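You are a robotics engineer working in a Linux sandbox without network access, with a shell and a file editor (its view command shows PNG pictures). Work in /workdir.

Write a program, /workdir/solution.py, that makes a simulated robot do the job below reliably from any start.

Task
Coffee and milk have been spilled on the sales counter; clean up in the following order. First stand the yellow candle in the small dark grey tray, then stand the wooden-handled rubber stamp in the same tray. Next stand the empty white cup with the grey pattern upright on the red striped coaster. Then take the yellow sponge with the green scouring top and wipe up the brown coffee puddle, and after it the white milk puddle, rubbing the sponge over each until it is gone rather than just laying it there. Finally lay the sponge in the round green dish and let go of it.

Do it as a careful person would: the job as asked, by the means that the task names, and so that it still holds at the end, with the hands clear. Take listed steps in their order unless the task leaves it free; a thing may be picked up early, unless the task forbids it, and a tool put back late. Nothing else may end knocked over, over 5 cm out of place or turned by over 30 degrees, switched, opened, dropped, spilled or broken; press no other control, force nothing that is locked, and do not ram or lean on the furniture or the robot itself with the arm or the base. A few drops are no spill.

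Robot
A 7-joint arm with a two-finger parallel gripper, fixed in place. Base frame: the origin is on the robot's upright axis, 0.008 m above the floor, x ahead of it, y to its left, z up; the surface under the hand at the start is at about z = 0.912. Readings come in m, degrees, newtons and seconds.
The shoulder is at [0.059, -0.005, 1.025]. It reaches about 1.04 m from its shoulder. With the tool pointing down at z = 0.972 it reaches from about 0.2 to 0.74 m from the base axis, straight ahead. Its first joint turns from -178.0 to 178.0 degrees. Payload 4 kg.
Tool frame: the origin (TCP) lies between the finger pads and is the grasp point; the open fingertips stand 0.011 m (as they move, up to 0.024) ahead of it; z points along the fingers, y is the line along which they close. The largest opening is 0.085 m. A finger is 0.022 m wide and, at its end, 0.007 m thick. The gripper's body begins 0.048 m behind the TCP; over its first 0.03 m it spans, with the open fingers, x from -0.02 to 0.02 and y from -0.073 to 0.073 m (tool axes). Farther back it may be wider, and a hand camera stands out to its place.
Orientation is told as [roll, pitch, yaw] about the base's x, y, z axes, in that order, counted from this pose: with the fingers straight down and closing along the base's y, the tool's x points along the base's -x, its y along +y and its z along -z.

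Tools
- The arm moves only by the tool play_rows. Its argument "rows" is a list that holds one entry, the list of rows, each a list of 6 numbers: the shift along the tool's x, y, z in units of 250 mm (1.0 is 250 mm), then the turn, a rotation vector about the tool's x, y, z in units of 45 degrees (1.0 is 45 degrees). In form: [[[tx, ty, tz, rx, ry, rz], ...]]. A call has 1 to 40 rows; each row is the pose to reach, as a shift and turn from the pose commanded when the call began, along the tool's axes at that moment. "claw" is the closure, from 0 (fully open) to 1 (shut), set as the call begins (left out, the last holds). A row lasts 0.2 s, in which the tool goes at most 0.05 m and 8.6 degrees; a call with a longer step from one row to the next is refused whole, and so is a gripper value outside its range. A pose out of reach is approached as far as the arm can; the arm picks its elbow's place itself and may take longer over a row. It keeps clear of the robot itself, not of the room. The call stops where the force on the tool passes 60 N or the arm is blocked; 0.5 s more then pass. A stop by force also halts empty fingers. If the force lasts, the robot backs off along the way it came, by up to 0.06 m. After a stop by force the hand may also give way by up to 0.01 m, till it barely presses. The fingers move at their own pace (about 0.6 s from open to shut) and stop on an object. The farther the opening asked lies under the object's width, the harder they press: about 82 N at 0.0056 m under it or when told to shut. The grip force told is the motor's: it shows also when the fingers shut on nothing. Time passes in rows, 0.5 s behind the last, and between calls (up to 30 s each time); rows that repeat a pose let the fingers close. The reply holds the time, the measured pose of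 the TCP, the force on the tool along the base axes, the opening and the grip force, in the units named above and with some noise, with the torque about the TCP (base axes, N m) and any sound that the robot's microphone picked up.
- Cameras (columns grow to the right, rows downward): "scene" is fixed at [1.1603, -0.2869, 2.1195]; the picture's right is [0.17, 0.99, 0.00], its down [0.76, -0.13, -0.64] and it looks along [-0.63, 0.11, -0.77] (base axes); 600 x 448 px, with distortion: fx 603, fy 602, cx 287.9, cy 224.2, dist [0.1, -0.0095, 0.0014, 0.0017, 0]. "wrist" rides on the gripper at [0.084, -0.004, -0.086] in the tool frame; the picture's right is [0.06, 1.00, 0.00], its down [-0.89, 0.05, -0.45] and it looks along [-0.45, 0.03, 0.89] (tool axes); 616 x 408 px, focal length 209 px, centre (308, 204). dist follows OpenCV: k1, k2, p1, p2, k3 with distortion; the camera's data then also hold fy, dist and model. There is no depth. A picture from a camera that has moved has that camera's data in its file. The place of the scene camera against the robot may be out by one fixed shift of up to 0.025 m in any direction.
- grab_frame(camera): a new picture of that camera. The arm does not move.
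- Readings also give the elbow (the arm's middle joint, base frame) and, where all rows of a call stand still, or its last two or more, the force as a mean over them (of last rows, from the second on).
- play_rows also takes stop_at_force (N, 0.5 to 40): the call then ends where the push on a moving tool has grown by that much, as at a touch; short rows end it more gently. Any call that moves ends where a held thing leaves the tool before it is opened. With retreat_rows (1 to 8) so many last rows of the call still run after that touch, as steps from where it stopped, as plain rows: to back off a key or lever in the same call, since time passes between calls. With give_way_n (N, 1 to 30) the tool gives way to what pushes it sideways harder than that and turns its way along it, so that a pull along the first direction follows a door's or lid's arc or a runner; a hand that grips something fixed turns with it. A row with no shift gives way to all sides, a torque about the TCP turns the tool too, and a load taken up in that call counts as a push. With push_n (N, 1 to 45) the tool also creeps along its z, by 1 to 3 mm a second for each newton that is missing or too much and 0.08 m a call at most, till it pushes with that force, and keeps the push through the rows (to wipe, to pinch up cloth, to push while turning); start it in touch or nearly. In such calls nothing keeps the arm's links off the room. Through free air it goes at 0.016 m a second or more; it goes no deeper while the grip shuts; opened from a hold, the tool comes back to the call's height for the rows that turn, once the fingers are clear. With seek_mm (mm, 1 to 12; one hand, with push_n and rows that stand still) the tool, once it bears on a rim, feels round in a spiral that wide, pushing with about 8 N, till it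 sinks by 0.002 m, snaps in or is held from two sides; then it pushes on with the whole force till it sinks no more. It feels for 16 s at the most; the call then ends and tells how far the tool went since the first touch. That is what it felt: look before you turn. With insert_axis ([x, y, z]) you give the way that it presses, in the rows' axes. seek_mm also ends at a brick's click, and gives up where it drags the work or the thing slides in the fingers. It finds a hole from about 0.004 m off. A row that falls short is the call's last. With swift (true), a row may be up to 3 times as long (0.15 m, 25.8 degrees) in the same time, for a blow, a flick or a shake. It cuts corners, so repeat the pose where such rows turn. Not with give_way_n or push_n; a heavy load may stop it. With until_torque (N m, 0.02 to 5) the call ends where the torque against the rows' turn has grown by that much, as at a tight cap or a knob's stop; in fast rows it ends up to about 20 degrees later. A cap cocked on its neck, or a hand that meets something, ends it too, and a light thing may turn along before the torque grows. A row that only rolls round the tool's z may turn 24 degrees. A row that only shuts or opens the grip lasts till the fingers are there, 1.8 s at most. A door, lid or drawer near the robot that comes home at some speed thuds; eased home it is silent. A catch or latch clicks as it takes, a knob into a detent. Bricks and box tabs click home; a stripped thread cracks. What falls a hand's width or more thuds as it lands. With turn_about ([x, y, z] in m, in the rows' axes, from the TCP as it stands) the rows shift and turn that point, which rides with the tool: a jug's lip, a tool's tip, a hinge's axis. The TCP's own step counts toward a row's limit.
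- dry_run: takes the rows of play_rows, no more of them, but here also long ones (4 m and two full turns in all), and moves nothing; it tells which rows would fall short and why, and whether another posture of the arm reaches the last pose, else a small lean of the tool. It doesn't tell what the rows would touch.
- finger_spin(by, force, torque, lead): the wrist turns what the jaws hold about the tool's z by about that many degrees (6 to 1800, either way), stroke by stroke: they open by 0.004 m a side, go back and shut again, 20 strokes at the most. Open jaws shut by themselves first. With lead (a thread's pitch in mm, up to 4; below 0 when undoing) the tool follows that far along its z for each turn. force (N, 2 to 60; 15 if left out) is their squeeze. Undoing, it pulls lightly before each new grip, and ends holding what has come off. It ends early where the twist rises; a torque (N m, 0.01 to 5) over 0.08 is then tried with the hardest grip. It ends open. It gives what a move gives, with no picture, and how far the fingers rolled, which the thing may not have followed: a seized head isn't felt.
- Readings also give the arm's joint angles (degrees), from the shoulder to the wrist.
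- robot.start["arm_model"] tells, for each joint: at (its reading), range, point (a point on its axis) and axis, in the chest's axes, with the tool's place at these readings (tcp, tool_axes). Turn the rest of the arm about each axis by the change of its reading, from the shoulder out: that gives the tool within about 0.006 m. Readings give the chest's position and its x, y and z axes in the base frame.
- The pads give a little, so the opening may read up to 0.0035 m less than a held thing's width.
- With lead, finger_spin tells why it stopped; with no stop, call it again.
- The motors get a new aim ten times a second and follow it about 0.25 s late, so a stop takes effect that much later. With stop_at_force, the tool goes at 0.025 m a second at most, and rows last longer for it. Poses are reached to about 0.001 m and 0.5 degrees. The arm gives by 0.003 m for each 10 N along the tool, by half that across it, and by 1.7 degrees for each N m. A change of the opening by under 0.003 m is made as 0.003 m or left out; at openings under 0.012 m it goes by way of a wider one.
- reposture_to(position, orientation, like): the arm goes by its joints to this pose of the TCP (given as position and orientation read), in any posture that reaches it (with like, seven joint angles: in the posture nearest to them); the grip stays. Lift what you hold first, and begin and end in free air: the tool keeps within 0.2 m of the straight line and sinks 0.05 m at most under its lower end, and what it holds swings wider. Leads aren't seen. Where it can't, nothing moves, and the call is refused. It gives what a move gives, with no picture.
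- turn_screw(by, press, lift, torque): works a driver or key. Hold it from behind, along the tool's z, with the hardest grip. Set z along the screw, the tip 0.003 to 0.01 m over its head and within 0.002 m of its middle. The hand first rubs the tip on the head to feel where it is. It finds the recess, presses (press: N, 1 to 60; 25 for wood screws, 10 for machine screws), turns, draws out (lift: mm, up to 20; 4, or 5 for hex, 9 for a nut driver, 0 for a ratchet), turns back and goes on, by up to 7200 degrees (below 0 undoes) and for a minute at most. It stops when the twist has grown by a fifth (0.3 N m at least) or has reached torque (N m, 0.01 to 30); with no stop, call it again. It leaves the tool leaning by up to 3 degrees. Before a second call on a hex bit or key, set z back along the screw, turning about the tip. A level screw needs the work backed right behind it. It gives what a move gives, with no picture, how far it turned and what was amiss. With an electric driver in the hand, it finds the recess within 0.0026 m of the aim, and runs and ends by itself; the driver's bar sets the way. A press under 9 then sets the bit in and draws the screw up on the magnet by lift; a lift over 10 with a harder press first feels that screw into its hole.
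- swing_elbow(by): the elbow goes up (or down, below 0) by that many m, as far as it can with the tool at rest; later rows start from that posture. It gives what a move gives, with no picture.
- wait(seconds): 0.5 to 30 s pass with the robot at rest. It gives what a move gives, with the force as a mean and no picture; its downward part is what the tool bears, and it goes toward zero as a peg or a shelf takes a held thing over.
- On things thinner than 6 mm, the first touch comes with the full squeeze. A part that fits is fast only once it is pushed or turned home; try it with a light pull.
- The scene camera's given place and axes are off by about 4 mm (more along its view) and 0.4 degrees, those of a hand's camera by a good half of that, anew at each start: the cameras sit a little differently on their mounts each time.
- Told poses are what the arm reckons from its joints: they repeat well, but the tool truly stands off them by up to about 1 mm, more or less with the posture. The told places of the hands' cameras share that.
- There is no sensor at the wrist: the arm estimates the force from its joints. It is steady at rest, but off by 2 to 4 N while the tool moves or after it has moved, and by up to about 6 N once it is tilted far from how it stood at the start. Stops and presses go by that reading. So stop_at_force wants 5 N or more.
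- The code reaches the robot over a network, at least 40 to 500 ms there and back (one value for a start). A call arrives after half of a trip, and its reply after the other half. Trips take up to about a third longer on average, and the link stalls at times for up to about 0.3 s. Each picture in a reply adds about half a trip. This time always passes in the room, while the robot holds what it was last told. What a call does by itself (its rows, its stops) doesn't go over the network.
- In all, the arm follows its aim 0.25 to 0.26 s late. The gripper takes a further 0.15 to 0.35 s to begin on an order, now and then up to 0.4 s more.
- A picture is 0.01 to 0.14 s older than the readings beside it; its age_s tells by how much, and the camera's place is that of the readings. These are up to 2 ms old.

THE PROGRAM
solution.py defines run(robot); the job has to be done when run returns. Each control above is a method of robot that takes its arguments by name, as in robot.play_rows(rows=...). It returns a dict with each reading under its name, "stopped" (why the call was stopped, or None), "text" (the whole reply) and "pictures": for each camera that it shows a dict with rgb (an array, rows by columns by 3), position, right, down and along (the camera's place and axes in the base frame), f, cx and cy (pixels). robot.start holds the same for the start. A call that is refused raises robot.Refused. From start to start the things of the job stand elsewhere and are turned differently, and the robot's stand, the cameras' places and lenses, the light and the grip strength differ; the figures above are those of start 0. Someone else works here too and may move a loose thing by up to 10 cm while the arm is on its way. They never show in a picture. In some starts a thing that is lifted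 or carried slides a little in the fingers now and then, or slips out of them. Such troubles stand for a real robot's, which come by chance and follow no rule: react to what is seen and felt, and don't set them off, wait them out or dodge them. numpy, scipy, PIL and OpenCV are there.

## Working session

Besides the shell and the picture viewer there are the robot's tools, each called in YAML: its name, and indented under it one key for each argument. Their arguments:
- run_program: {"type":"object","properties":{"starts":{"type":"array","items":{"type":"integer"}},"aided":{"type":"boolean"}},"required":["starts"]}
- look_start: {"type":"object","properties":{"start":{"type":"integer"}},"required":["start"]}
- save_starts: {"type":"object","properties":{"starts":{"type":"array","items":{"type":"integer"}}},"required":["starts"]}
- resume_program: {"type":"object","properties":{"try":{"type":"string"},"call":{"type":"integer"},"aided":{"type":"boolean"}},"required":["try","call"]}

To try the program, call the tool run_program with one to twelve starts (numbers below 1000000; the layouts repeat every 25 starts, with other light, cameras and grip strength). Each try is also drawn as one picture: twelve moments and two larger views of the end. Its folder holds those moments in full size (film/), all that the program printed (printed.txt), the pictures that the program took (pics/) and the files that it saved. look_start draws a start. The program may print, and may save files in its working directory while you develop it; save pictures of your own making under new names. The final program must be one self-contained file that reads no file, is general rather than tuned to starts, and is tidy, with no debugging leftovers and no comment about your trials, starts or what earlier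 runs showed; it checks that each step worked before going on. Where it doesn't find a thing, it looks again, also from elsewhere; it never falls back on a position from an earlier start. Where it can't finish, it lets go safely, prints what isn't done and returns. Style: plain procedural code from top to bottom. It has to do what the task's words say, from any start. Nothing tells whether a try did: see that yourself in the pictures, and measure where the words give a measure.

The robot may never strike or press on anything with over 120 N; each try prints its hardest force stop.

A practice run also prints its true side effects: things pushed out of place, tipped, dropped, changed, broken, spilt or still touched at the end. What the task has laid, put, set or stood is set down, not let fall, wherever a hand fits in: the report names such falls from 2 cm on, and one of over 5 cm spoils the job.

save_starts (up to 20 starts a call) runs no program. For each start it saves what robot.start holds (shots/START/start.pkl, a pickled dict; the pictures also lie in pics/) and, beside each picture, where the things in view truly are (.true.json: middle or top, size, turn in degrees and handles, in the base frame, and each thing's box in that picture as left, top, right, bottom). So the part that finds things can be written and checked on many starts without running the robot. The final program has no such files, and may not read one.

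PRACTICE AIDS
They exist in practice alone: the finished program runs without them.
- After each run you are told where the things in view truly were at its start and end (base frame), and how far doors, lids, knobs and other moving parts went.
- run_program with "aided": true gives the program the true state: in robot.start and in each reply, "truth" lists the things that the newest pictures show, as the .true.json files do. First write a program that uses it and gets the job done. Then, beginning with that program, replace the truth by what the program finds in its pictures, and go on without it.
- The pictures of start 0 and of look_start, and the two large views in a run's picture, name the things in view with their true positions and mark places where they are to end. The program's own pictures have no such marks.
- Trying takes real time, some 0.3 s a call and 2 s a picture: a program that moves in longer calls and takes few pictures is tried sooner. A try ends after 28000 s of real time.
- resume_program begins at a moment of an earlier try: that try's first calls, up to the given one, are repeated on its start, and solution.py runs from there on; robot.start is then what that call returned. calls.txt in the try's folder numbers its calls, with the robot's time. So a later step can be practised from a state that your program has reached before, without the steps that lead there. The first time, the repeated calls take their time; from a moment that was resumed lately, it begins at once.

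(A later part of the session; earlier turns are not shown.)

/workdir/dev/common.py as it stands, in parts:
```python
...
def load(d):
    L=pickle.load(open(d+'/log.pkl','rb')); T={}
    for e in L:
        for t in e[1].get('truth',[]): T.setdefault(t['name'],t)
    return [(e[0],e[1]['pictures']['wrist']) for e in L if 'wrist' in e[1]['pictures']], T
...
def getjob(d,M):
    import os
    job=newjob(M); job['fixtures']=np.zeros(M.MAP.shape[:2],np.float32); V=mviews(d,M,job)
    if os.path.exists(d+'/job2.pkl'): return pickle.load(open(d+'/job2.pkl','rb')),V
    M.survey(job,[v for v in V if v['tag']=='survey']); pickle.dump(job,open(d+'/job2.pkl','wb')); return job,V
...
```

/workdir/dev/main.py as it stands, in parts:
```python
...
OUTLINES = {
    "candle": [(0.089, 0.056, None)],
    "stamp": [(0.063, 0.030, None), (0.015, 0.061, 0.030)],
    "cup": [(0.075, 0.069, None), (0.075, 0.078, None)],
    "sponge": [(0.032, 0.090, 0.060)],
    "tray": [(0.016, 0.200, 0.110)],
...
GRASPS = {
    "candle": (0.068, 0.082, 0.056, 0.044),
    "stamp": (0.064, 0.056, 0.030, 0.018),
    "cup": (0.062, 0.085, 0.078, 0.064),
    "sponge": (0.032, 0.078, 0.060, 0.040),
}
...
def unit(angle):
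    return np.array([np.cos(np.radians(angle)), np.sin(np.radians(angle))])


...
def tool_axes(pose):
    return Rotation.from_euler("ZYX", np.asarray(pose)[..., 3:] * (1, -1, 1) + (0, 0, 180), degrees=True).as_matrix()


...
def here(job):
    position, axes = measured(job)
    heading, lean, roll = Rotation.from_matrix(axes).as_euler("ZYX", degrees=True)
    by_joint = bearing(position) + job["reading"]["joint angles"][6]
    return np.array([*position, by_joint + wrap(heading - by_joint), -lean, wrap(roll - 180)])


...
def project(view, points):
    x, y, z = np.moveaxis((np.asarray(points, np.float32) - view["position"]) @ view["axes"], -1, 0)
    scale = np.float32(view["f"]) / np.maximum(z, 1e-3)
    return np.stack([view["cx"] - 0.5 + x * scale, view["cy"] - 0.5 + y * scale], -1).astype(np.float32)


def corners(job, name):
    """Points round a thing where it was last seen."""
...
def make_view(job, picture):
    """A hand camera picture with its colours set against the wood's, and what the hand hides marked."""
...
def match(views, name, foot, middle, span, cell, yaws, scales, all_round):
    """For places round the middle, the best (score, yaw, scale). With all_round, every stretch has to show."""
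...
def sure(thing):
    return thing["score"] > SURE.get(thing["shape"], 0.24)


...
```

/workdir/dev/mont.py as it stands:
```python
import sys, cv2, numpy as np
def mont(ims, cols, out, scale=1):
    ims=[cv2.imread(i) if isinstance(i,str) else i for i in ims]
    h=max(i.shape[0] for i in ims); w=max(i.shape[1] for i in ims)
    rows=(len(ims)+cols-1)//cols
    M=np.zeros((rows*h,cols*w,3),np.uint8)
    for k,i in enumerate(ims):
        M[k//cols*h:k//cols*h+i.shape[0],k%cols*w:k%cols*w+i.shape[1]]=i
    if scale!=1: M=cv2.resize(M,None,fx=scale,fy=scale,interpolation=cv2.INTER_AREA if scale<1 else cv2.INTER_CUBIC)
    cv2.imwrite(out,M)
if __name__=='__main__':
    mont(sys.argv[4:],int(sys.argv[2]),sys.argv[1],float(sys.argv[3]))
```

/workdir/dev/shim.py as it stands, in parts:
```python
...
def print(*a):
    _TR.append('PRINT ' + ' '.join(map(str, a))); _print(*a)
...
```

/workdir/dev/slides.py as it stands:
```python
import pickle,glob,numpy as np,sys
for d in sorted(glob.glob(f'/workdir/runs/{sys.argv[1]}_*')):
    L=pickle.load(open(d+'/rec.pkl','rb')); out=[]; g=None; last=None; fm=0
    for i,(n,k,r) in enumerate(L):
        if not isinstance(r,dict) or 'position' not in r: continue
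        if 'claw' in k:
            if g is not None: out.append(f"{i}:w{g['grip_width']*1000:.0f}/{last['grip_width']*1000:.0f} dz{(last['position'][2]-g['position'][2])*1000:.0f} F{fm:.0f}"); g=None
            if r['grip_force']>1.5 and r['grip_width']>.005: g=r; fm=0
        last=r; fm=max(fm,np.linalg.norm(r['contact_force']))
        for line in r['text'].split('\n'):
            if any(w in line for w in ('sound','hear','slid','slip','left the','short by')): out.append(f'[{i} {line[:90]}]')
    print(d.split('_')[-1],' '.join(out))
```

View /workdir/dev/a.png

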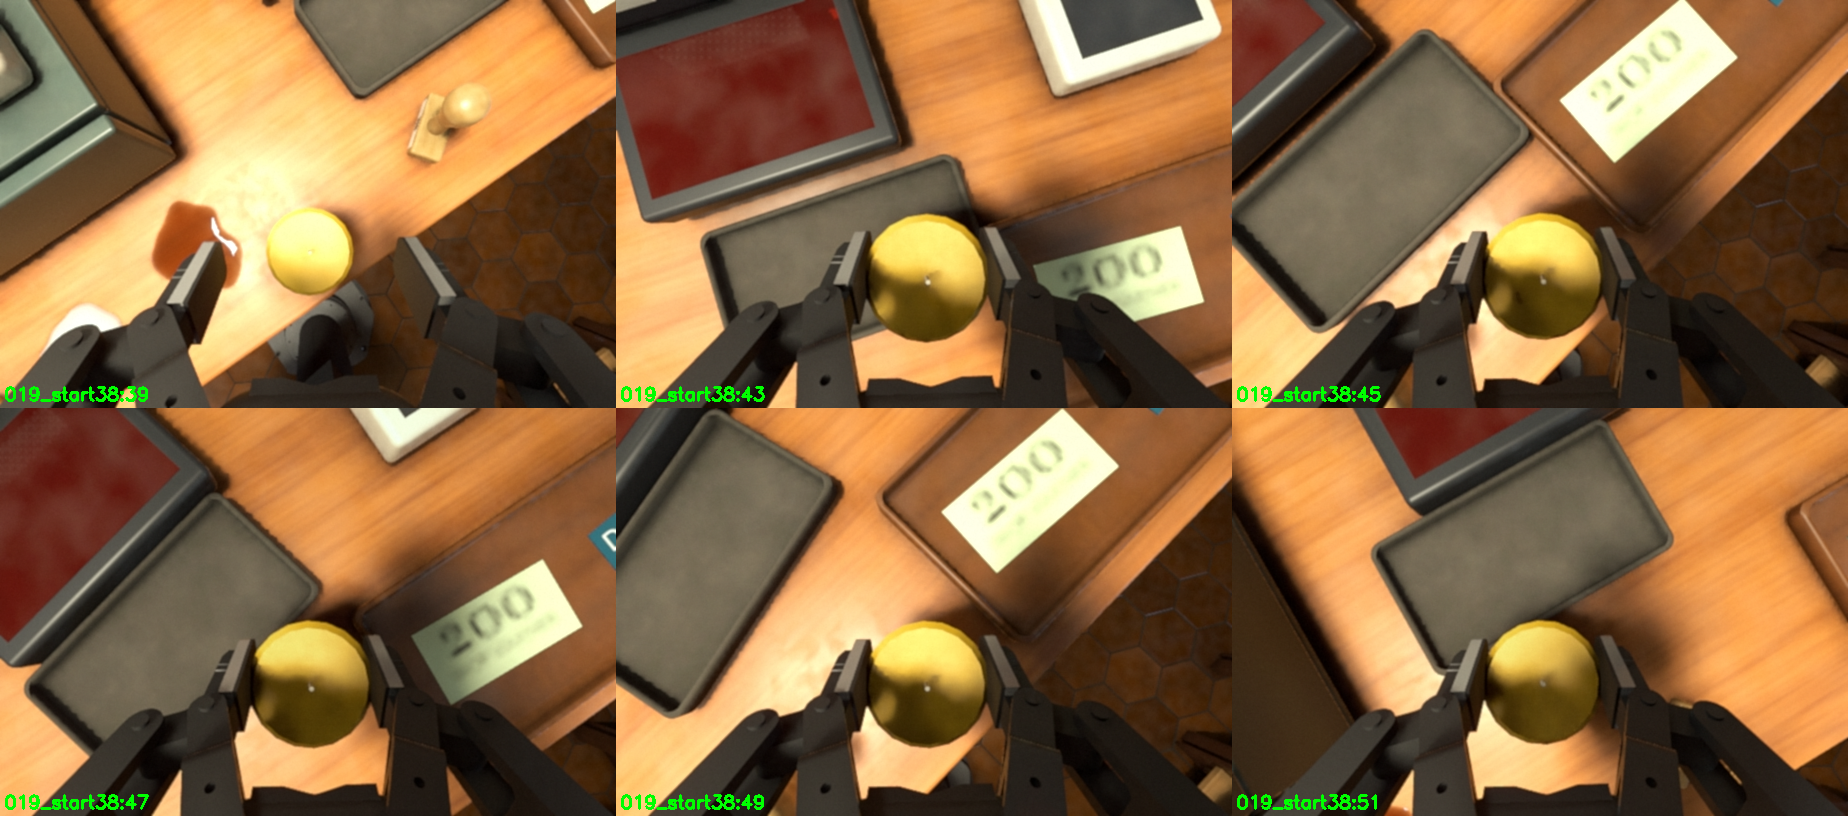

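```bash
cd /workdir && cat dev/t16.py; python3 dev/slides.py 019; python3 dev/slides.py 017; python3 dev/slides.py 015; nproc
```

```text
from common import *
import main as M, re, copy
def held_states(d):
    job,V=getjob(d,M); L=pickle.load(open(d+'/rec.pkl','rb')); T=open(d+'/trace.txt').read()
    hov={int(c):h for c,h in re.findall(r'\n(\d+) grab[^\n]*\n   refine (tray|coaster|dish)',T)}
    order=iter(['candle','stamp','cup']+['sponge']*9)
    for i,(n,k,r) in enumerate(L):
        if isinstance(r,dict) and 'position' in r: job['reading']=r
        if 'claw' in k:
            if job['held']: job['things'][job['held']]['xy']=np.array(r['position'][:2]); job['held']=None
            if r['grip_force']>1.5 and r['grip_width']>.005:
                name=next(order); pose=M.here(job); job['things'][name]['xy']=pose[:2]
                job['grasp']={'pose':pose,'corners':(M.corners(job,name)-pose[:3])@M.tool_axes([*pose[:5],0])}; job['held']=name; job['g']=r
        if i in hov: yield i,job,hov[i],M.make_view(job,r['pictures']['wrist'])
if __name__=='__main__':
  for d in sorted(glob.glob(f'/workdir/runs/017_*')):
    for i,job,h,v in held_states(d):
        xy=job['things'][h]['xy']; out=[]
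        for dist in (0,.02,.04,.08):
            o=[]
            for a in range(0,360,45):
                job['things'][h]['xy']=xy+dist*M.unit(a); o.append(M.misfit(job,v,h)*1e4)
            out.append(f'{min(o):.1f}/{np.median(o):.0f}')
        job['things'][h]['xy']=xy; print(d[-7:],i,h,out)
start32 47:w56/56 dz5 F4 68:w31/31 dz5 F4 91:w76/76 dz6 F2 162:w42/42 dz2 F12
start33 47:w55/55 dz5 F4 68:w31/31 dz5 F1 93:w77/77 dz6 F3 171:w42/42 dz1 F13
start34 49:w54/54 dz14 F2 71:w31/31 dz5 F1 93:w74/72 dz7 F3 200:w42/42 dz3 F12
start35 45:w54/54 dz5 F3 66:w31/31 dz5 F2 89:w75/72 dz26 F3 186:w41/41 dz-2 F12 210:w41/41 dz2 F7
start36 47:w55/55 dz5 F4 68:w31/31 dz5 F2 93:w77/77 dz5 F3
start37 45:w55/54 dz6 F4 66:w30/30 dz5 F1 89:w75/75 dz6 F2 166:w41/41 dz1 F11
start38 60:w55/54 dz25 F13 84:w56/56 dz5 F4 111:w31/30 dz5 F3 135:w77/77 dz6 F3 214:w41/41 dz-1 F11
start40 54:w56/56 dz5 F2 83:w31/31 dz5 F3 107:w77/77 dz6 F3 217:w42/41 dz3 F12
start44 46:w55/55 dz5 F4 70:w31/31 dz5 F5 91:w76/76 dz6 F3 161:w42/41 dz5 F11
start45 45:w55/54 dz5 F4 67:w31/31 dz5 F4 89:w77/76 dz5 F4 165:w41/41 dz1 F13
start47 
start49 46:w56/56 dz5 F2 72:w31/31 dz6 F2 96:w74/74 dz5 F2 173:w41/42 dz-0 F11
start14 44:w55/55 dz5 F3 67:w31/31 dz5 F2 89:w76/76 dz6 F3 167:w40/40 dz1 F12
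start16 45:w56/56 dz5 F3 64:w31/31 dz5 F2 86:w77/77 dz6 F3 171:w42/42 dz2 F11
start17 48:w54/54 dz9 F4 70:w31/30 dz5 F3 89:w77/76 dz6 F2 162:w41/41 dz2 F13
start18 52:w54/54 dz14 F3 71:w31/31 dz5 F4 93:w77/77 dz6 F2 170:w41/42 dz2 F12
start2 45:w56/56 dz6 F3 64:w31/31 dz6 F3 86:w74/72 dz6 F3 162:w43/43 dz-6 F11
start21 44:w55/55 dz5 F4 63:w31/31 dz5 F4 89:w77/77 dz6 F3 176:w40/40 dz2 F11
start23 44:w56/56 dz5 F2 63:w31/31 dz5 F1 85:w77/77 dz6 F4 161:w42/42 dz-7 F12
start7 51:w56/56 dz5 F3 70:w31/31 dz5 F1 92:w77/76 dz6 F3 [119 out of reach, approached as far as the arm can: row 17 (row 17: joint 1 at its end (1 is a] 124:w42/42 dz-3 F8 [135 out of reach, approached as far as the arm can: row 17 (row 17: joint 1 at its end (1 is a] 140:w41/42 dz-3 F7 [151 out of reach, approached as far as the arm can: row 17 (row 17: joint 1 at its end (1 is a] 156:w42/42 dz-3 F7 [167 out of reach, approached as far as the arm can: row 17 (row 17: joint 1 at its end (1 is a] 172:w41/42 dz-3 F7 [183 out of reach, approached as far as the arm can: row 17 (row 17: joint 1 at its end (1 is a] 188:w42/42 dz-2 F8
start1 46:w56/56 dz5 F2 66:w31/31 dz4 F3 [81 stopped in row 4: the held thing left the tool; the commanded pose is now the measured one] 82:w6/0 dz53 F3 100:w6/6 dz7 F3 178:w41/41 dz-3 F14
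start16 46:w56/56 dz5 F3 66:w31/31 dz5 F2 89:w10/10 dz6 F3
start2 46:w56/56 dz6 F3 66:w31/31 dz6 F3 [81 stopped in row 8: the held thing left the tool; the commanded pose is now the measured one] 82:w7/0 dz111 F2
start3 45:w56/56 dz6 F2 65:w30/30 dz5 F4 90:w9/7 dz7 F5 171:w42/41 dz3 F13
start4 45:w55/55 dz6 F3 65:w31/31 dz5 F2 88:w6/6 dz7 F3 168:w40/40 dz2 F13
start5 48:w55/55 dz5 F3 73:w31/31 dz4 F4 93:w7/7 dz6 F3 182:w41/40 dz3 F10
start6 45:w56/56 dz5 F5 65:w31/31 dz5 F3 101:w11/10 dz8 F5 182:w41/41 dz1 F13
start7 [40 stopped in row 7: the held thing left the tool; the commanded pose is now the measured one] 41:w56/44 dz100 F2 57:w56/55 dz5 F3 77:w31/31 dz5 F4 [92 stopped in row 6: the held thing left the tool; the commanded pose is now the measured one] 93:w6/0 dz53 F2
2
```

```bash
cd /workdir/dev && cat > t18.py <<'EOF'
from common import *
import main as M, re, copy, time
def parse(s):
    m=re.search(r'shape=([a-z ]+) xy=\[(.*?), (.*?)\] yaw=(.*?) scale=(.*?) score=(.*?)}',s)
    return dict(shape=m[1],xy=np.array([float(m[2]),float(m[3])]),yaw=float(m[4]),scale=float(m[5]),score=float(m[6]))
def states(d):
    "yield (call, job, picture) for each picture, with job roughly as it was"
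    job,V=getjob(d,M); L=pickle.load(open(d+'/rec.pkl','rb')); name=None; felt=False
    for line in open(d+'/trace.txt'):
        if line.startswith('   find ') and 'keypad' not in line:
            t=parse(line)
            if M.sure(t): job['things'][t['shape'].split()[-1]]=t
        elif line.startswith('   plan_grasp'): name=line.split()[1]
        elif line.startswith('PRINT Done: wipe up'): job['puddles'].pop(line.split()[-1][:-1])
        elif line[0].isdigit():
            i=int(line.split()[0]); n,k,r=L[i]
            if not isinstance(r,dict): continue
            if 'position' in r: job['reading']=r
            if k.get('stop_at_force')==6 and not felt: felt=True; job['counter']=r['position'][2]-M.TIPS
            if 'claw' in k:
                if job['held']: job['things'][job['held']]['xy']=np.array(r['position'][:2]); job['held']=None
                if r['grip_force']>1.5 and r['grip_width']>.005:
                    pose=M.here(job); job['things'][name]['xy']=pose[:2]
                    job['grasp']={'pose':pose,'corners':(M.corners(job,name)-pose[:3])@M.tool_axes([*pose[:5],0]),'sag':0}; job['held']=name
            if n=='grab_frame': yield i,job,r['pictures']['wrist']
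if __name__=='__main__':
  for d in sorted(glob.glob(f'/workdir/runs/{sys.argv[1]}')):
    for i,job,pic in states(d):
        name=job['held']
        if not name: continue
        v=M.make_view(dict(job,held=None),pic); p=M.here(job); t0=time.time()
        yaw=job['things'][name]['yaw']+p[3]-job['grasp']['pose'][3]; out=[]
        for sag in np.arange(-0.008,0.033,0.002):
            xy,f=M.match([v],name,p[2]-M.GRASPS[name][0]-sag,p[:2],0.02,0.0012,[yaw],[1.0],False)
            at=np.unravel_index(f[...,0].argmax(),xy.shape[:2]); out.append((f[at][0],sag,(xy[at]-p[:2])@M.unit(p[3]),(xy[at]-p[:2])@M.unit(p[3]+90)))
        b=max(out); print(d[-7:],i,name,'lean %.0f score %.2f sag %.0f off %.0f %.0f'%(p[4],b[0],b[1]*1e3,b[2]*1e3,b[3]*1e3),' '.join('%d'%(o[0]*100) for o in out),'%.1fs'%(time.time()-t0),flush=True)
EOF
python3 t18.py '019_start3[458]'
```

```text
start34 46 candle lean 10 score 0.26 sag 18 off -8 -1 23 23 24 23 24 24 23 24 24 25 25 25 25 26 25 25 24 23 24 24 24 0.2s
start34 68 stamp lean 20 score 0.23 sag 32 off 8 3 18 18 18 18 17 17 18 17 17 17 18 19 20 20 21 21 21 22 22 22 22 0.4s
start34 90 cup lean 20 score 0.36 sag 32 off 1 -2 29 29 29 30 30 30 30 29 29 29 29 29 29 29 30 31 32 33 34 35 36 0.5s
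start34 172 sponge lean 0 score 0.32 sag 6 off 5 -5 21 22 23 25 26 29 31 32 28 24 24 23 23 22 22 22 21 20 19 21 23 0.3s
start34 192 sponge lean -0 score 0.27 sag 4 off 7 -6 22 24 23 23 26 24 26 23 20 17 19 21 23 23 23 23 23 22 22 25 24 0.3s
start34 195 sponge lean -0 score 0.30 sag 6 off 6 -4 26 26 24 24 24 26 28 29 25 23 22 23 23 23 21 22 22 23 24 23 21 0.3s
start35 42 candle lean 20 score 0.28 sag 12 off -1 -2 25 25 25 26 26 26 26 26 27 27 28 27 26 25 25 24 24 23 24 26 27 0.2s
start35 63 stamp lean 10 score 0.28 sag 32 off -7 -4 21 22 22 22 21 22 22 23 22 20 20 20 20 20 18 18 20 23 25 26 27 0.4s
start35 86 cup lean 20 score 0.34 sag 18 off -3 1 25 25 25 26 26 26 27 27 27 28 29 30 32 33 30 30 32 33 31 29 29 0.5s
start35 142 sponge lean -0 score 0.32 sag 8 off 6 -7 17 17 17 19 24 24 28 27 32 30 26 23 20 21 21 22 21 20 19 19 20 0.3s
start35 163 sponge lean 0 score 0.27 sag 10 off 5 -14 17 17 19 21 21 20 21 23 26 26 24 21 21 20 21 22 22 22 22 22 22 0.3s
start35 165 sponge lean -0 score 0.29 sag 8 off 7 -5 22 21 20 20 21 23 26 24 29 28 24 23 23 23 23 23 22 21 21 22 21 0.3s
start35 167 sponge lean -0 score 0.29 sag 20 off 3 -1 16 17 18 20 21 22 27 24 27 28 23 25 26 28 28 27 25 23 22 22 22 0.3s
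start35 169 sponge lean -0 score 0.31 sag 10 off 5 -7 20 23 26 29 27 28 30 28 30 31 27 26 27 29 30 30 29 28 27 26 27 0.3s
start35 171 sponge lean 0 score 0.29 sag 4 off 13 -8 20 18 21 23 24 25 29 26 28 26 23 24 24 24 25 25 26 25 24 22 21 0.3s
start35 173 sponge lean -0 score 0.30 sag 4 off 13 -6 17 18 18 19 21 23 30 27 28 29 25 26 26 27 29 28 26 23 22 22 22 0.3s
start35 175 sponge lean -0 score 0.27 sag 8 off 6 -6 18 20 19 19 19 21 24 24 27 25 21 18 19 20 22 23 22 22 21 20 21 0.3s
start35 177 sponge lean -0 score 0.31 sag 10 off 5 -5 17 19 20 21 21 23 28 27 30 31 27 26 24 24 24 23 21 20 20 21 21 0.3s
start35 179 sponge lean -0 score 0.31 sag 22 off 1 -2 18 19 20 21 20 23 30 26 28 29 25 27 28 28 30 31 29 28 25 25 24 0.3s
start35 181 sponge lean 0 score 0.28 sag 8 off 7 3 20 22 23 23 23 22 26 25 28 25 21 19 20 22 23 24 24 23 22 22 21 0.4s
start35 206 sponge lean -0 score 0.28 sag 10 off 5 -7 21 21 20 20 21 20 25 26 25 28 25 23 24 24 24 24 24 23 22 21 22 0.3s
start38 43 candle lean 30 score 0.34 sag 26 off -3 -1 26 27 27 27 28 28 28 29 29 29 30 30 31 31 32 32 33 33 32 30 29 0.2s
start38 45 candle lean 30 score 0.33 sag 32 off -6 -1 25 25 25 25 26 26 26 26 27 27 27 27 28 28 29 30 31 32 31 32 33 0.2s
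start38 47 candle lean 29 score 0.32 sag 26 off -3 -1 26 27 27 27 28 28 28 29 29 29 29 30 30 30 31 31 32 32 31 30 29 0.2s
start38 49 candle lean 31 score 0.32 sag 30 off -6 -1 25 25 25 25 26 26 26 26 26 27 27 27 28 28 29 30 31 30 31 31 31 0.2s
start38 51 candle lean 29 score 0.35 sag 26 off -2 -1 26 26 27 27 27 28 28 29 29 29 29 30 30 30 30 32 33 35 35 34 33 0.2s
start38 53 candle lean 30 score 0.30 sag 28 off -2 -2 22 22 22 22 23 23 23 23 23 23 24 24 24 24 25 26 27 28 29 29 28 0.2s
start38 55 candle lean 31 score 0.36 sag 30 off -3 -1 26 26 26 26 26 26 26 26 26 27 27 27 28 28 29 29 31 32 34 35 34 0.2s
start38 80 candle lean 40 score 0.33 sag 8 off 2 -1 31 32 32 32 32 32 32 32 33 33 32 32 32 31 29 29 27 28 29 30 30 0.2s
start38 104 stamp lean 30 score 0.30 sag -4 off -0 -0 28 30 30 29 28 26 25 25 25 26 25 26 25 24 24 24 25 26 26 27 27 0.4s
start38 106 stamp lean 30 score 0.29 sag 30 off -3 3 23 23 23 23 23 23 23 24 24 25 26 26 26 27 27 28 28 28 28 29 29 0.4s
start38 132 cup lean 20 score 0.37 sag 28 off 4 -6 29 29 30 30 30 30 29 29 29 29 30 31 32 31 32 34 35 37 37 37 37 0.5s
start38 184 sponge lean 0 score 0.30 sag 4 off 7 -4 23 24 25 25 28 29 30 26 22 23 22 22 21 21 20 19 20 21 22 23 24 0.3s
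start38 186 sponge lean -0 score 0.26 sag 12 off 4 17 24 24 24 24 24 24 25 24 25 26 26 23 21 19 18 18 18 17 17 17 18 0.4s
start38 207 sponge lean -0 score 0.25 sag 32 off -3 -7 24 23 23 24 24 24 24 21 21 23 24 24 24 24 24 24 23 24 24 24 24 0.3s
start38 209 sponge lean -0 score 0.28 sag 4 off 5 -17 26 26 25 25 25 26 27 27 26 25 24 23 23 23 23 22 23 23 22 21 20 0.3s
```

```bash
cd /workdir/dev && cat > t19.py <<'EOF'
from t18 import *
ims=[]
for a in sys.argv[3:]:
    d,c=a.split(':'); c=list(map(int,c.split(',')))
    for i,job,pic in states('/workdir/runs/'+d):
        if i not in c: continue
        name=job['held']; v=M.make_view(dict(job,held=None),pic); p=M.here(job)
        im=(pic['rgb'][...,::-1]*(0.6+0.4*v['seen'][...,None])).astype(np.uint8).copy()
        h,l,w=M.OUTLINES[name][0 if name=='stamp' else -1]
        for sag,col in ((0,(0,255,0)),(0.02,(255,0,0))):
            if w is None: P=np.array([[*p[:2]+l/2*M.unit(a),p[2]-M.GRASPS[name][0]+h-sag] for a in range(0,360,10)])
            else: P=np.array([[*p[:2]+l/2*a*M.unit(p[3])+w/2*b*M.unit(p[3]+90),p[2]-M.GRASPS[name][0]+h-sag] for a,b in((1,1),(1,-1),(-1,-1),(-1,1))])
            cv2.polylines(im,[M.project(v,P).round().astype(np.int32)],True,col,1)
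        cv2.putText(im,d+':'+str(i),(4,400),0,.6,(0,255,0),2); ims.append(im)
mont(ims,int(sys.argv[1]),'/workdir/dev/a.png',float(sys.argv[2]))
EOF
python3 t19.py 3 1 019_start34:46,68,90,172 019_start35:42,63,86 019_start38:43,80
```

```text
(no output)
```

View /workdir/dev/a.png

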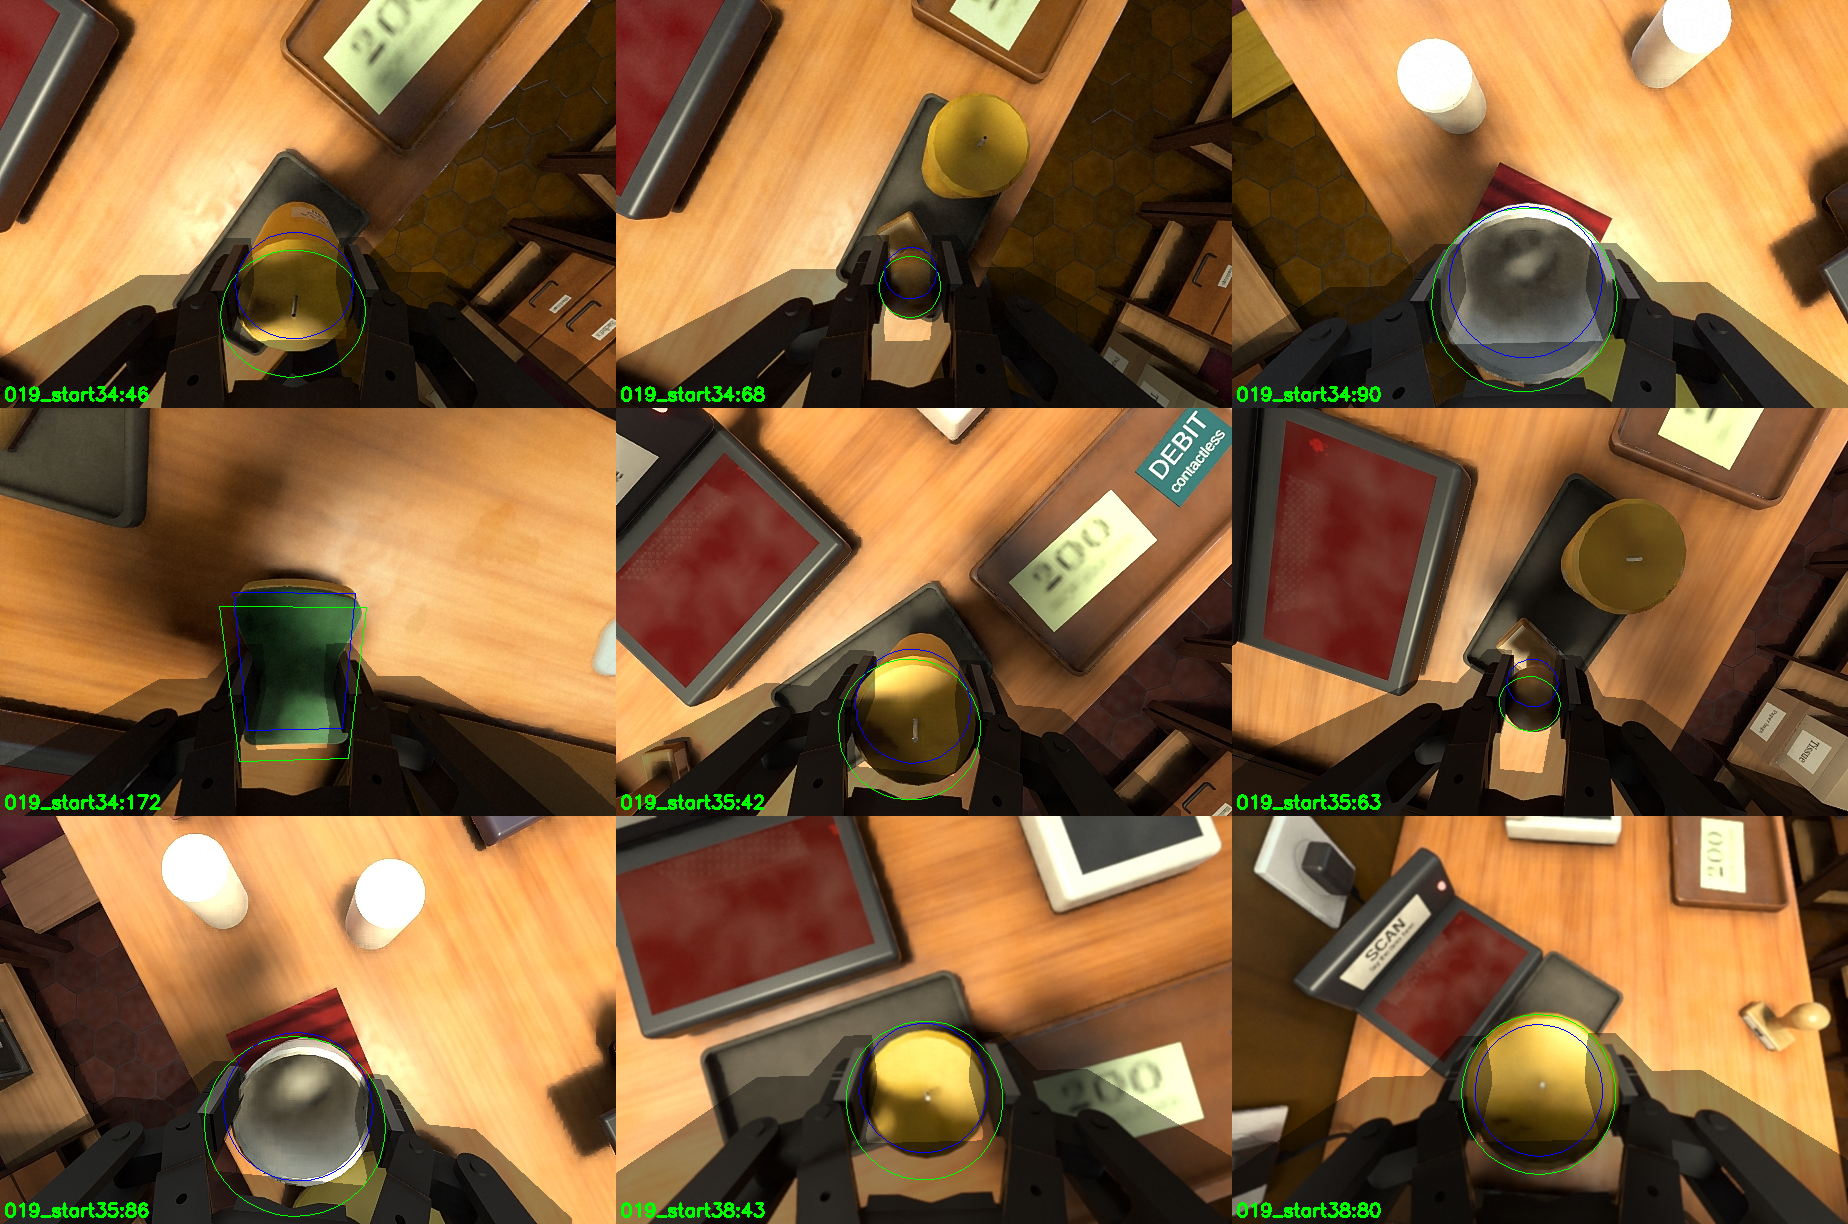

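```bash
cd /workdir/dev && cat > t20.py <<'EOF'
from t18 import *
import os
if not os.path.exists('held.pkl'):
    H=[]
    for d in sorted(glob.glob('/workdir/runs/01[79]_*')):
        if d.endswith('47') or d.endswith('start7'): continue
        L=pickle.load(open(d+'/rec.pkl','rb'))
        for i,job,pic in states(d):
            if not job['held']: continue
            j=next((j for j in range(i,len(L)) if 'claw' in L[j][1]),None)
            if j is None: continue
            dz=L[j-1][2]['position'][2]-job['grasp']['pose'][2]-0.005
            H.append((d[-7:],i,copy.deepcopy({k:v for k,v in job.items() if k not in('fixtures','top','puddles')}),pic,dz))
    pickle.dump(H,open('held.pkl','wb'))
H=pickle.load(open('held.pkl','rb'))
if __name__=='__main__':
  for want in sys.argv[1:]:
    for d,i,job,pic,dz in H:
        name=job['held']
        if name!=want: continue
        v=M.make_view(dict(job,held=None),pic); v['seen'][:]=1; p=M.here(job); t0=time.time()
        yaw=job['things'][name]['yaw']+p[3]-job['grasp']['pose'][3]; out=[]
        for sag in np.arange(-0.004,0.033,0.002):
            xy,f=M.match([v],name,p[2]-M.GRASPS[name][0]-sag,p[:2],0.007,0.001,[yaw],[1.0],False)
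            at=np.unravel_index(f[...,0].argmax(),xy.shape[:2]); out.append((f[at][0],sag,(xy[at]-p[:2])@M.unit(p[3]),(xy[at]-p[:2])@M.unit(p[3]+90)))
        b=max(out); print(d,i,name,'lean %2.0f score %.2f true %2.0f sag %2.0f off %2.0f %2.0f'%(p[4],b[0],dz*1e3,b[1]*1e3,b[2]*1e3,b[3]*1e3),' '.join('%d'%(o[0]*100) for o in out),flush=True)
EOF
time python3 t20.py candle stamp cup
```

```text
start14 41 candle lean 10 score 0.55 true -0 sag  0 off  1  1 35 45 55 47 35 32 24 21 19 18 20 21 21 21 22 21 21 24 25
start16 42 candle lean 10 score 0.34 true -0 sag  6 off -2  0 18 20 22 28 34 34 29 25 22 22 22 19 20 19 18 18 17 17 18
start17 42 candle lean 30 score 0.54 true  4 sag  6 off -0 -0 36 34 35 39 53 53 47 52 49 39 30 28 28 28 29 30 31 31 29
start17 44 candle lean 30 score 0.52 true  4 sag  8 off  0 -1 26 25 25 28 29 43 51 48 41 44 42 32 25 22 23 25 25 26 26
start18 42 candle lean 30 score 0.52 true  9 sag  2 off -0 -2 28 33 44 51 44 45 48 38 28 24 21 20 20 21 21 24 25 25 24
start18 44 candle lean 30 score 0.52 true  9 sag  2 off -1 -1 36 34 46 51 43 43 45 36 27 25 24 23 24 25 26 24 24 24 23
start18 46 candle lean 30 score 0.45 true  9 sag 10 off -3 -2 27 25 27 36 38 39 39 45 43 39 44 36 24 20 19 18 19 19 20
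start18 48 candle lean 30 score 0.38 true  9 sag 14 off -5 -1 21 20 23 32 35 31 30 31 34 37 36 29 22 22 22 21 19 19 21
_start2 42 candle lean 10 score 0.45 true  1 sag  0 off  0  1 32 37 45 42 36 31 28 25 23 21 17 12 11 10 9 10 13 14 17
start21 41 candle lean 10 score 0.48 true -0 sag  4 off -2 -1 27 28 35 44 48 40 30 24 23 20 19 19 19 18 20 20 21 21 19
start23 41 candle lean 20 score 0.38 true  0 sag  4 off -5  0 33 35 32 33 38 37 28 26 27 30 30 30 30 29 28 26 24 22 21
start32 44 candle lean 20 score 0.54 true -0 sag  0 off -0 -2 33 41 53 50 42 48 36 29 28 26 24 22 22 21 18 18 18 18 17
start33 44 candle lean 10 score 0.35 true  0 sag  4 off -1 -1 21 22 26 32 35 31 27 33 28 21 21 21 20 19 18 13 12 10 10
start34 46 candle lean 10 score 0.46 true  9 sag 20 off -8 -1 14 13 16 23 25 28 30 29 34 36 33 34 45 28 23 24 24 24 23
start35 42 candle lean 20 score 0.46 true -0 sag  8 off -0 -2 21 27 31 27 31 38 46 42 34 40 38 27 24 24 22 21 21 19 19
start36 44 candle lean 20 score 0.49 true  0 sag  6 off  1  1 32 36 40 42 44 48 45 38 43 42 31 27 27 27 27 28 28 30 29
start37 42 candle lean -0 score 0.42 true  1 sag  4 off -1 -1 14 21 24 34 41 36 39 23 19 16 13 12 15 16 18 18 17 14 13
start38 43 candle lean 30 score 0.55 true 20 sag 22 off -3 -1 30 27 25 25 27 27 28 29 33 33 37 38 45 55 54 50 51 50 40
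start38 45 candle lean 30 score 0.56 true 20 sag 32 off -6 -2 25 25 22 21 24 24 26 29 32 34 33 34 36 47 54 52 52 55 56
start38 47 candle lean 29 score 0.56 true 20 sag 30 off -7 -1 28 24 22 24 25 29 29 32 37 38 37 39 46 55 55 50 54 56 51
start38 49 candle lean 31 score 0.56 true 20 sag 32 off -6 -1 23 23 20 22 22 25 28 29 30 31 33 36 37 48 53 53 53 55 55
start38 51 candle lean 29 score 0.53 true 20 sag 26 off -2 -2 25 20 17 19 21 25 28 32 38 39 40 38 39 40 48 53 49 47 52
start38 53 candle lean 30 score 0.42 true 20 sag 26 off -2 -1 11 9 13 14 12 13 14 17 16 19 24 29 30 29 33 42 41 38 37
start38 55 candle lean 31 score 0.48 true 20 sag 28 off -2 -1 18 15 12 14 17 18 23 25 27 29 30 31 32 33 35 41 47 46 45
start38 80 candle lean 40 score 0.59 true  0 sag  2 off  1 -1 34 35 50 59 56 53 49 43 37 32 26 24 23 23 23 21 18 16 15
start40 51 candle lean -0 score 0.52 true  0 sag  6 off -8 -2 22 31 39 36 33 51 29 21 19 16 12 13 12 13 12 11 12 12 12
start44 43 candle lean 10 score 0.38 true -0 sag  2 off  1 -2 19 27 34 38 34 33 34 25 25 25 24 22 15 14 13 13 12 9 9
start45 42 candle lean 10 score 0.38 true  0 sag 10 off -2  1 21 24 23 24 24 25 33 38 35 28 22 20 20 18 17 16 16 16 16
start49 43 candle lean  0 score 0.42 true  0 sag  6 off -2 -1 14 19 25 29 40 41 37 28 22 17 11 11 13 14 13 14 12 13 11
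start14 61 stamp lean 20 score 0.24 true -0 sag 20 off -1  3 18 18 18 17 17 18 18 20 20 22 22 23 23 22 22 21 21 20 20
start14 63 stamp lean 20 score 0.27 true -0 sag 24 off -3  2 19 19 18 20 21 22 23 23 22 22 23 23 26 25 27 26 26 25 25
start16 61 stamp lean 10 score 0.24 true  0 sag 14 off -1  2 15 16 17 16 17 18 20 21 22 23 22 23 21 21 22 21 21 20 21
start17 64 stamp lean 30 score 0.23 true -0 sag 32 off  4 -1 10 11 12 13 13 13 13 13 12 12 13 14 16 17 19 20 21 22 22
start17 66 stamp lean 30 score 0.24 true -0 sag 32 off  2 -2 10 11 12 12 12 12 13 14 14 15 16 17 19 20 20 21 22 23 23
start18 68 stamp lean 10 score 0.23 true  0 sag 32 off -4  0 14 15 14 16 17 19 20 20 20 21 22 22 21 20 20 21 22 22 23
_start2 61 stamp lean 20 score 0.31 true  1 sag 16 off -1 -2 25 23 23 24 26 27 28 30 30 30 31 30 28 27 26 25 24 23 23
start21 60 stamp lean  0 score 0.21 true -0 sag 16 off -7 -2 17 18 18 16 15 16 17 17 17 19 21 19 18 17 15 14 13 13 13
start23 60 stamp lean 10 score 0.35 true  0 sag  6 off  1 -1 26 27 30 33 33 34 34 32 32 31 29 29 27 26 25 24 24 24 23
start32 65 stamp lean 30 score 0.23 true -0 sag 26 off  1  2 19 19 18 20 22 22 21 22 22 22 21 22 22 22 23 23 22 22 21
start33 65 stamp lean 10 score 0.12 true  0 sag 16 off -1 -2 7 7 8 8 8 9 9 10 11 11 11 11 10 10 10 10 10 9 7
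start34 68 stamp lean 20 score 0.21 true -0 sag 32 off  1 -0 12 12 13 14 15 16 16 16 16 16 17 18 19 19 20 21 21 21 21
start35 63 stamp lean 10 score 0.29 true  0 sag 32 off -7 -3 15 14 15 15 15 17 16 15 15 16 16 17 17 18 19 22 24 27 28
start36 65 stamp lean 10 score 0.19 true  0 sag 22 off -4  5 13 14 14 14 13 12 13 12 12 14 15 16 18 19 18 17 16 17 17
start37 63 stamp lean 20 score 0.22 true  0 sag 32 off  0 -6 19 18 19 20 20 20 20 19 19 18 19 20 21 21 21 22 21 21 22
start38 104 stamp lean 30 score 0.38 true -0 sag 30 off -1 -1 32 32 32 32 32 31 31 30 31 31 32 33 35 36 37 37 38 38 37
start38 106 stamp lean 30 score 0.36 true -0 sag 14 off  1 -1 30 29 29 30 31 33 34 35 35 35 35 35 34 34 33 33 33 32 32
start40 77 stamp lean 10 score 0.36 true  0 sag 16 off -1 -2 30 29 27 27 29 30 32 33 35 35 35 34 33 32 29 28 27 26 23
start40 79 stamp lean 10 score 0.30 true  0 sag 14 off -1 -1 24 24 24 24 26 26 27 28 29 30 29 29 28 27 24 21 18 14 13
start44 64 stamp lean 20 score 0.42 true -0 sag 14 off -0 -4 33 32 31 31 31 33 36 38 40 41 40 39 38 37 36 35 34 33 32
start44 66 stamp lean 20 score 0.41 true -0 sag 16 off -2 -4 36 37 35 32 32 33 34 36 38 39 40 39 39 38 36 35 33 32 30
start45 64 stamp lean 10 score 0.28 true -0 sag 26 off -2 -0 23 24 24 25 27 27 25 25 24 23 25 26 25 25 27 28 27 27 26
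start49 69 stamp lean 10 score 0.00 true  1 sag -4 off -8 -0 0 0 0 0 0 0 0 0 0 0 0 0 0 0 0 0 0 0 0
start14 83 cup lean 20 score 0.41 true  1 sag 32 off  2  1 36 39 34 36 38 33 28 27 29 30 30 31 31 33 35 36 37 39 41
start14 85 cup lean 20 score 0.42 true  1 sag -2 off  0  1 39 42 36 36 40 38 30 28 30 31 30 30 30 31 33 35 37 38 39
start16 80 cup lean 30 score 0.42 true  1 sag  2 off  0  1 34 35 39 42 39 37 33 31 33 32 33 34 36 37 39 40 40 39 38
start16 82 cup lean 30 score 0.44 true  1 sag  0 off  0  1 33 35 43 42 38 38 35 34 34 33 33 34 35 36 36 37 37 37 36
start17 86 cup lean 10 score 0.42 true  1 sag  0 off  2 -2 34 35 42 39 36 36 32 28 29 29 29 28 30 31 30 30 32 33 32
start18 87 cup lean 20 score 0.44 true  1 sag  0 off  0 -2 33 38 44 35 33 30 30 29 27 27 27 26 30 30 31 33 35 36 38
start18 89 cup lean 20 score 0.46 true  1 sag  0 off  1 -1 34 38 46 35 34 36 33 31 31 30 27 26 27 27 28 28 30 32 34
_start2 80 cup lean 20 score 0.41 true  1 sag -2 off  2  2 37 40 35 31 32 28 26 26 26 27 28 28 30 31 31 32 33 33 34
_start2 82 cup lean 20 score 0.46 true  1 sag -2 off  2  2 40 45 39 36 38 34 30 28 28 28 27 25 24 24 25 26 28 29 30
start21 86 cup lean 10 score 0.44 true  1 sag  2 off -0 -1 34 37 37 43 40 32 33 26 25 25 25 25 25 26 27 29 29 32 33
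start23 79 cup lean 20 score 0.43 true  1 sag -2 off  1  1 35 42 35 33 33 32 31 27 28 30 32 33 35 37 38 39 39 39 41
start23 81 cup lean 20 score 0.42 true  1 sag -2 off  1  1 34 42 42 35 36 34 32 28 31 31 28 28 29 31 32 34 35 35 35
start32 88 cup lean 10 score 0.41 true  1 sag -2 off  1 -1 36 41 39 32 30 26 25 22 21 22 23 24 24 25 27 29 30 31 30
start33 90 cup lean 20 score 0.44 true  1 sag 30 off  2 -1 35 39 41 35 39 37 37 35 33 31 32 35 36 38 40 42 43 43 43
start34 90 cup lean 20 score 0.40 true  2 sag  0 off  1  1 34 38 40 34 36 32 31 31 29 28 28 30 31 32 34 37 38 39 39
start35 86 cup lean 20 score 0.38 true 21 sag 26 off -7 -2 24 25 28 29 29 30 30 31 33 31 33 36 37 35 38 38 31 30 30
start36 90 cup lean 10 score 0.40 true  0 sag  2 off -1  0 36 36 38 39 37 34 32 25 25 27 28 28 28 27 27 28 31 31 31
start37 86 cup lean 20 score 0.42 true  1 sag -2 off  0 -1 40 42 36 37 41 34 35 35 29 28 27 27 28 31 32 32 33 33 34
start38 132 cup lean 20 score 0.46 true  1 sag -4 off -0  0 46 38 36 37 35 30 32 32 33 33 35 37 37 38 39 41 41 41 42
start40 104 cup lean 10 score 0.42 true  1 sag  0 off  2 -1 31 33 41 38 30 28 25 24 24 25 26 27 27 29 29 31 32 32 33
start44 88 cup lean 20 score 0.41 true  1 sag -2 off  1 -2 34 40 39 33 34 32 29 28 30 32 34 35 37 38 40 40 39 39 39
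start45 86 cup lean 10 score 0.35 true  0 sag  6 off -0  1 23 28 29 31 33 35 33 29 26 25 25 25 27 27 27 26 28 28 29
start49 93 cup lean 20 score 0.39 true  0 sag 32 off  1 -0 32 30 32 35 37 35 37 33 32 32 29 28 29 31 34 36 37 38 38
real	5m15.636s
user	5m23.680s
sys	0m4.539s
```

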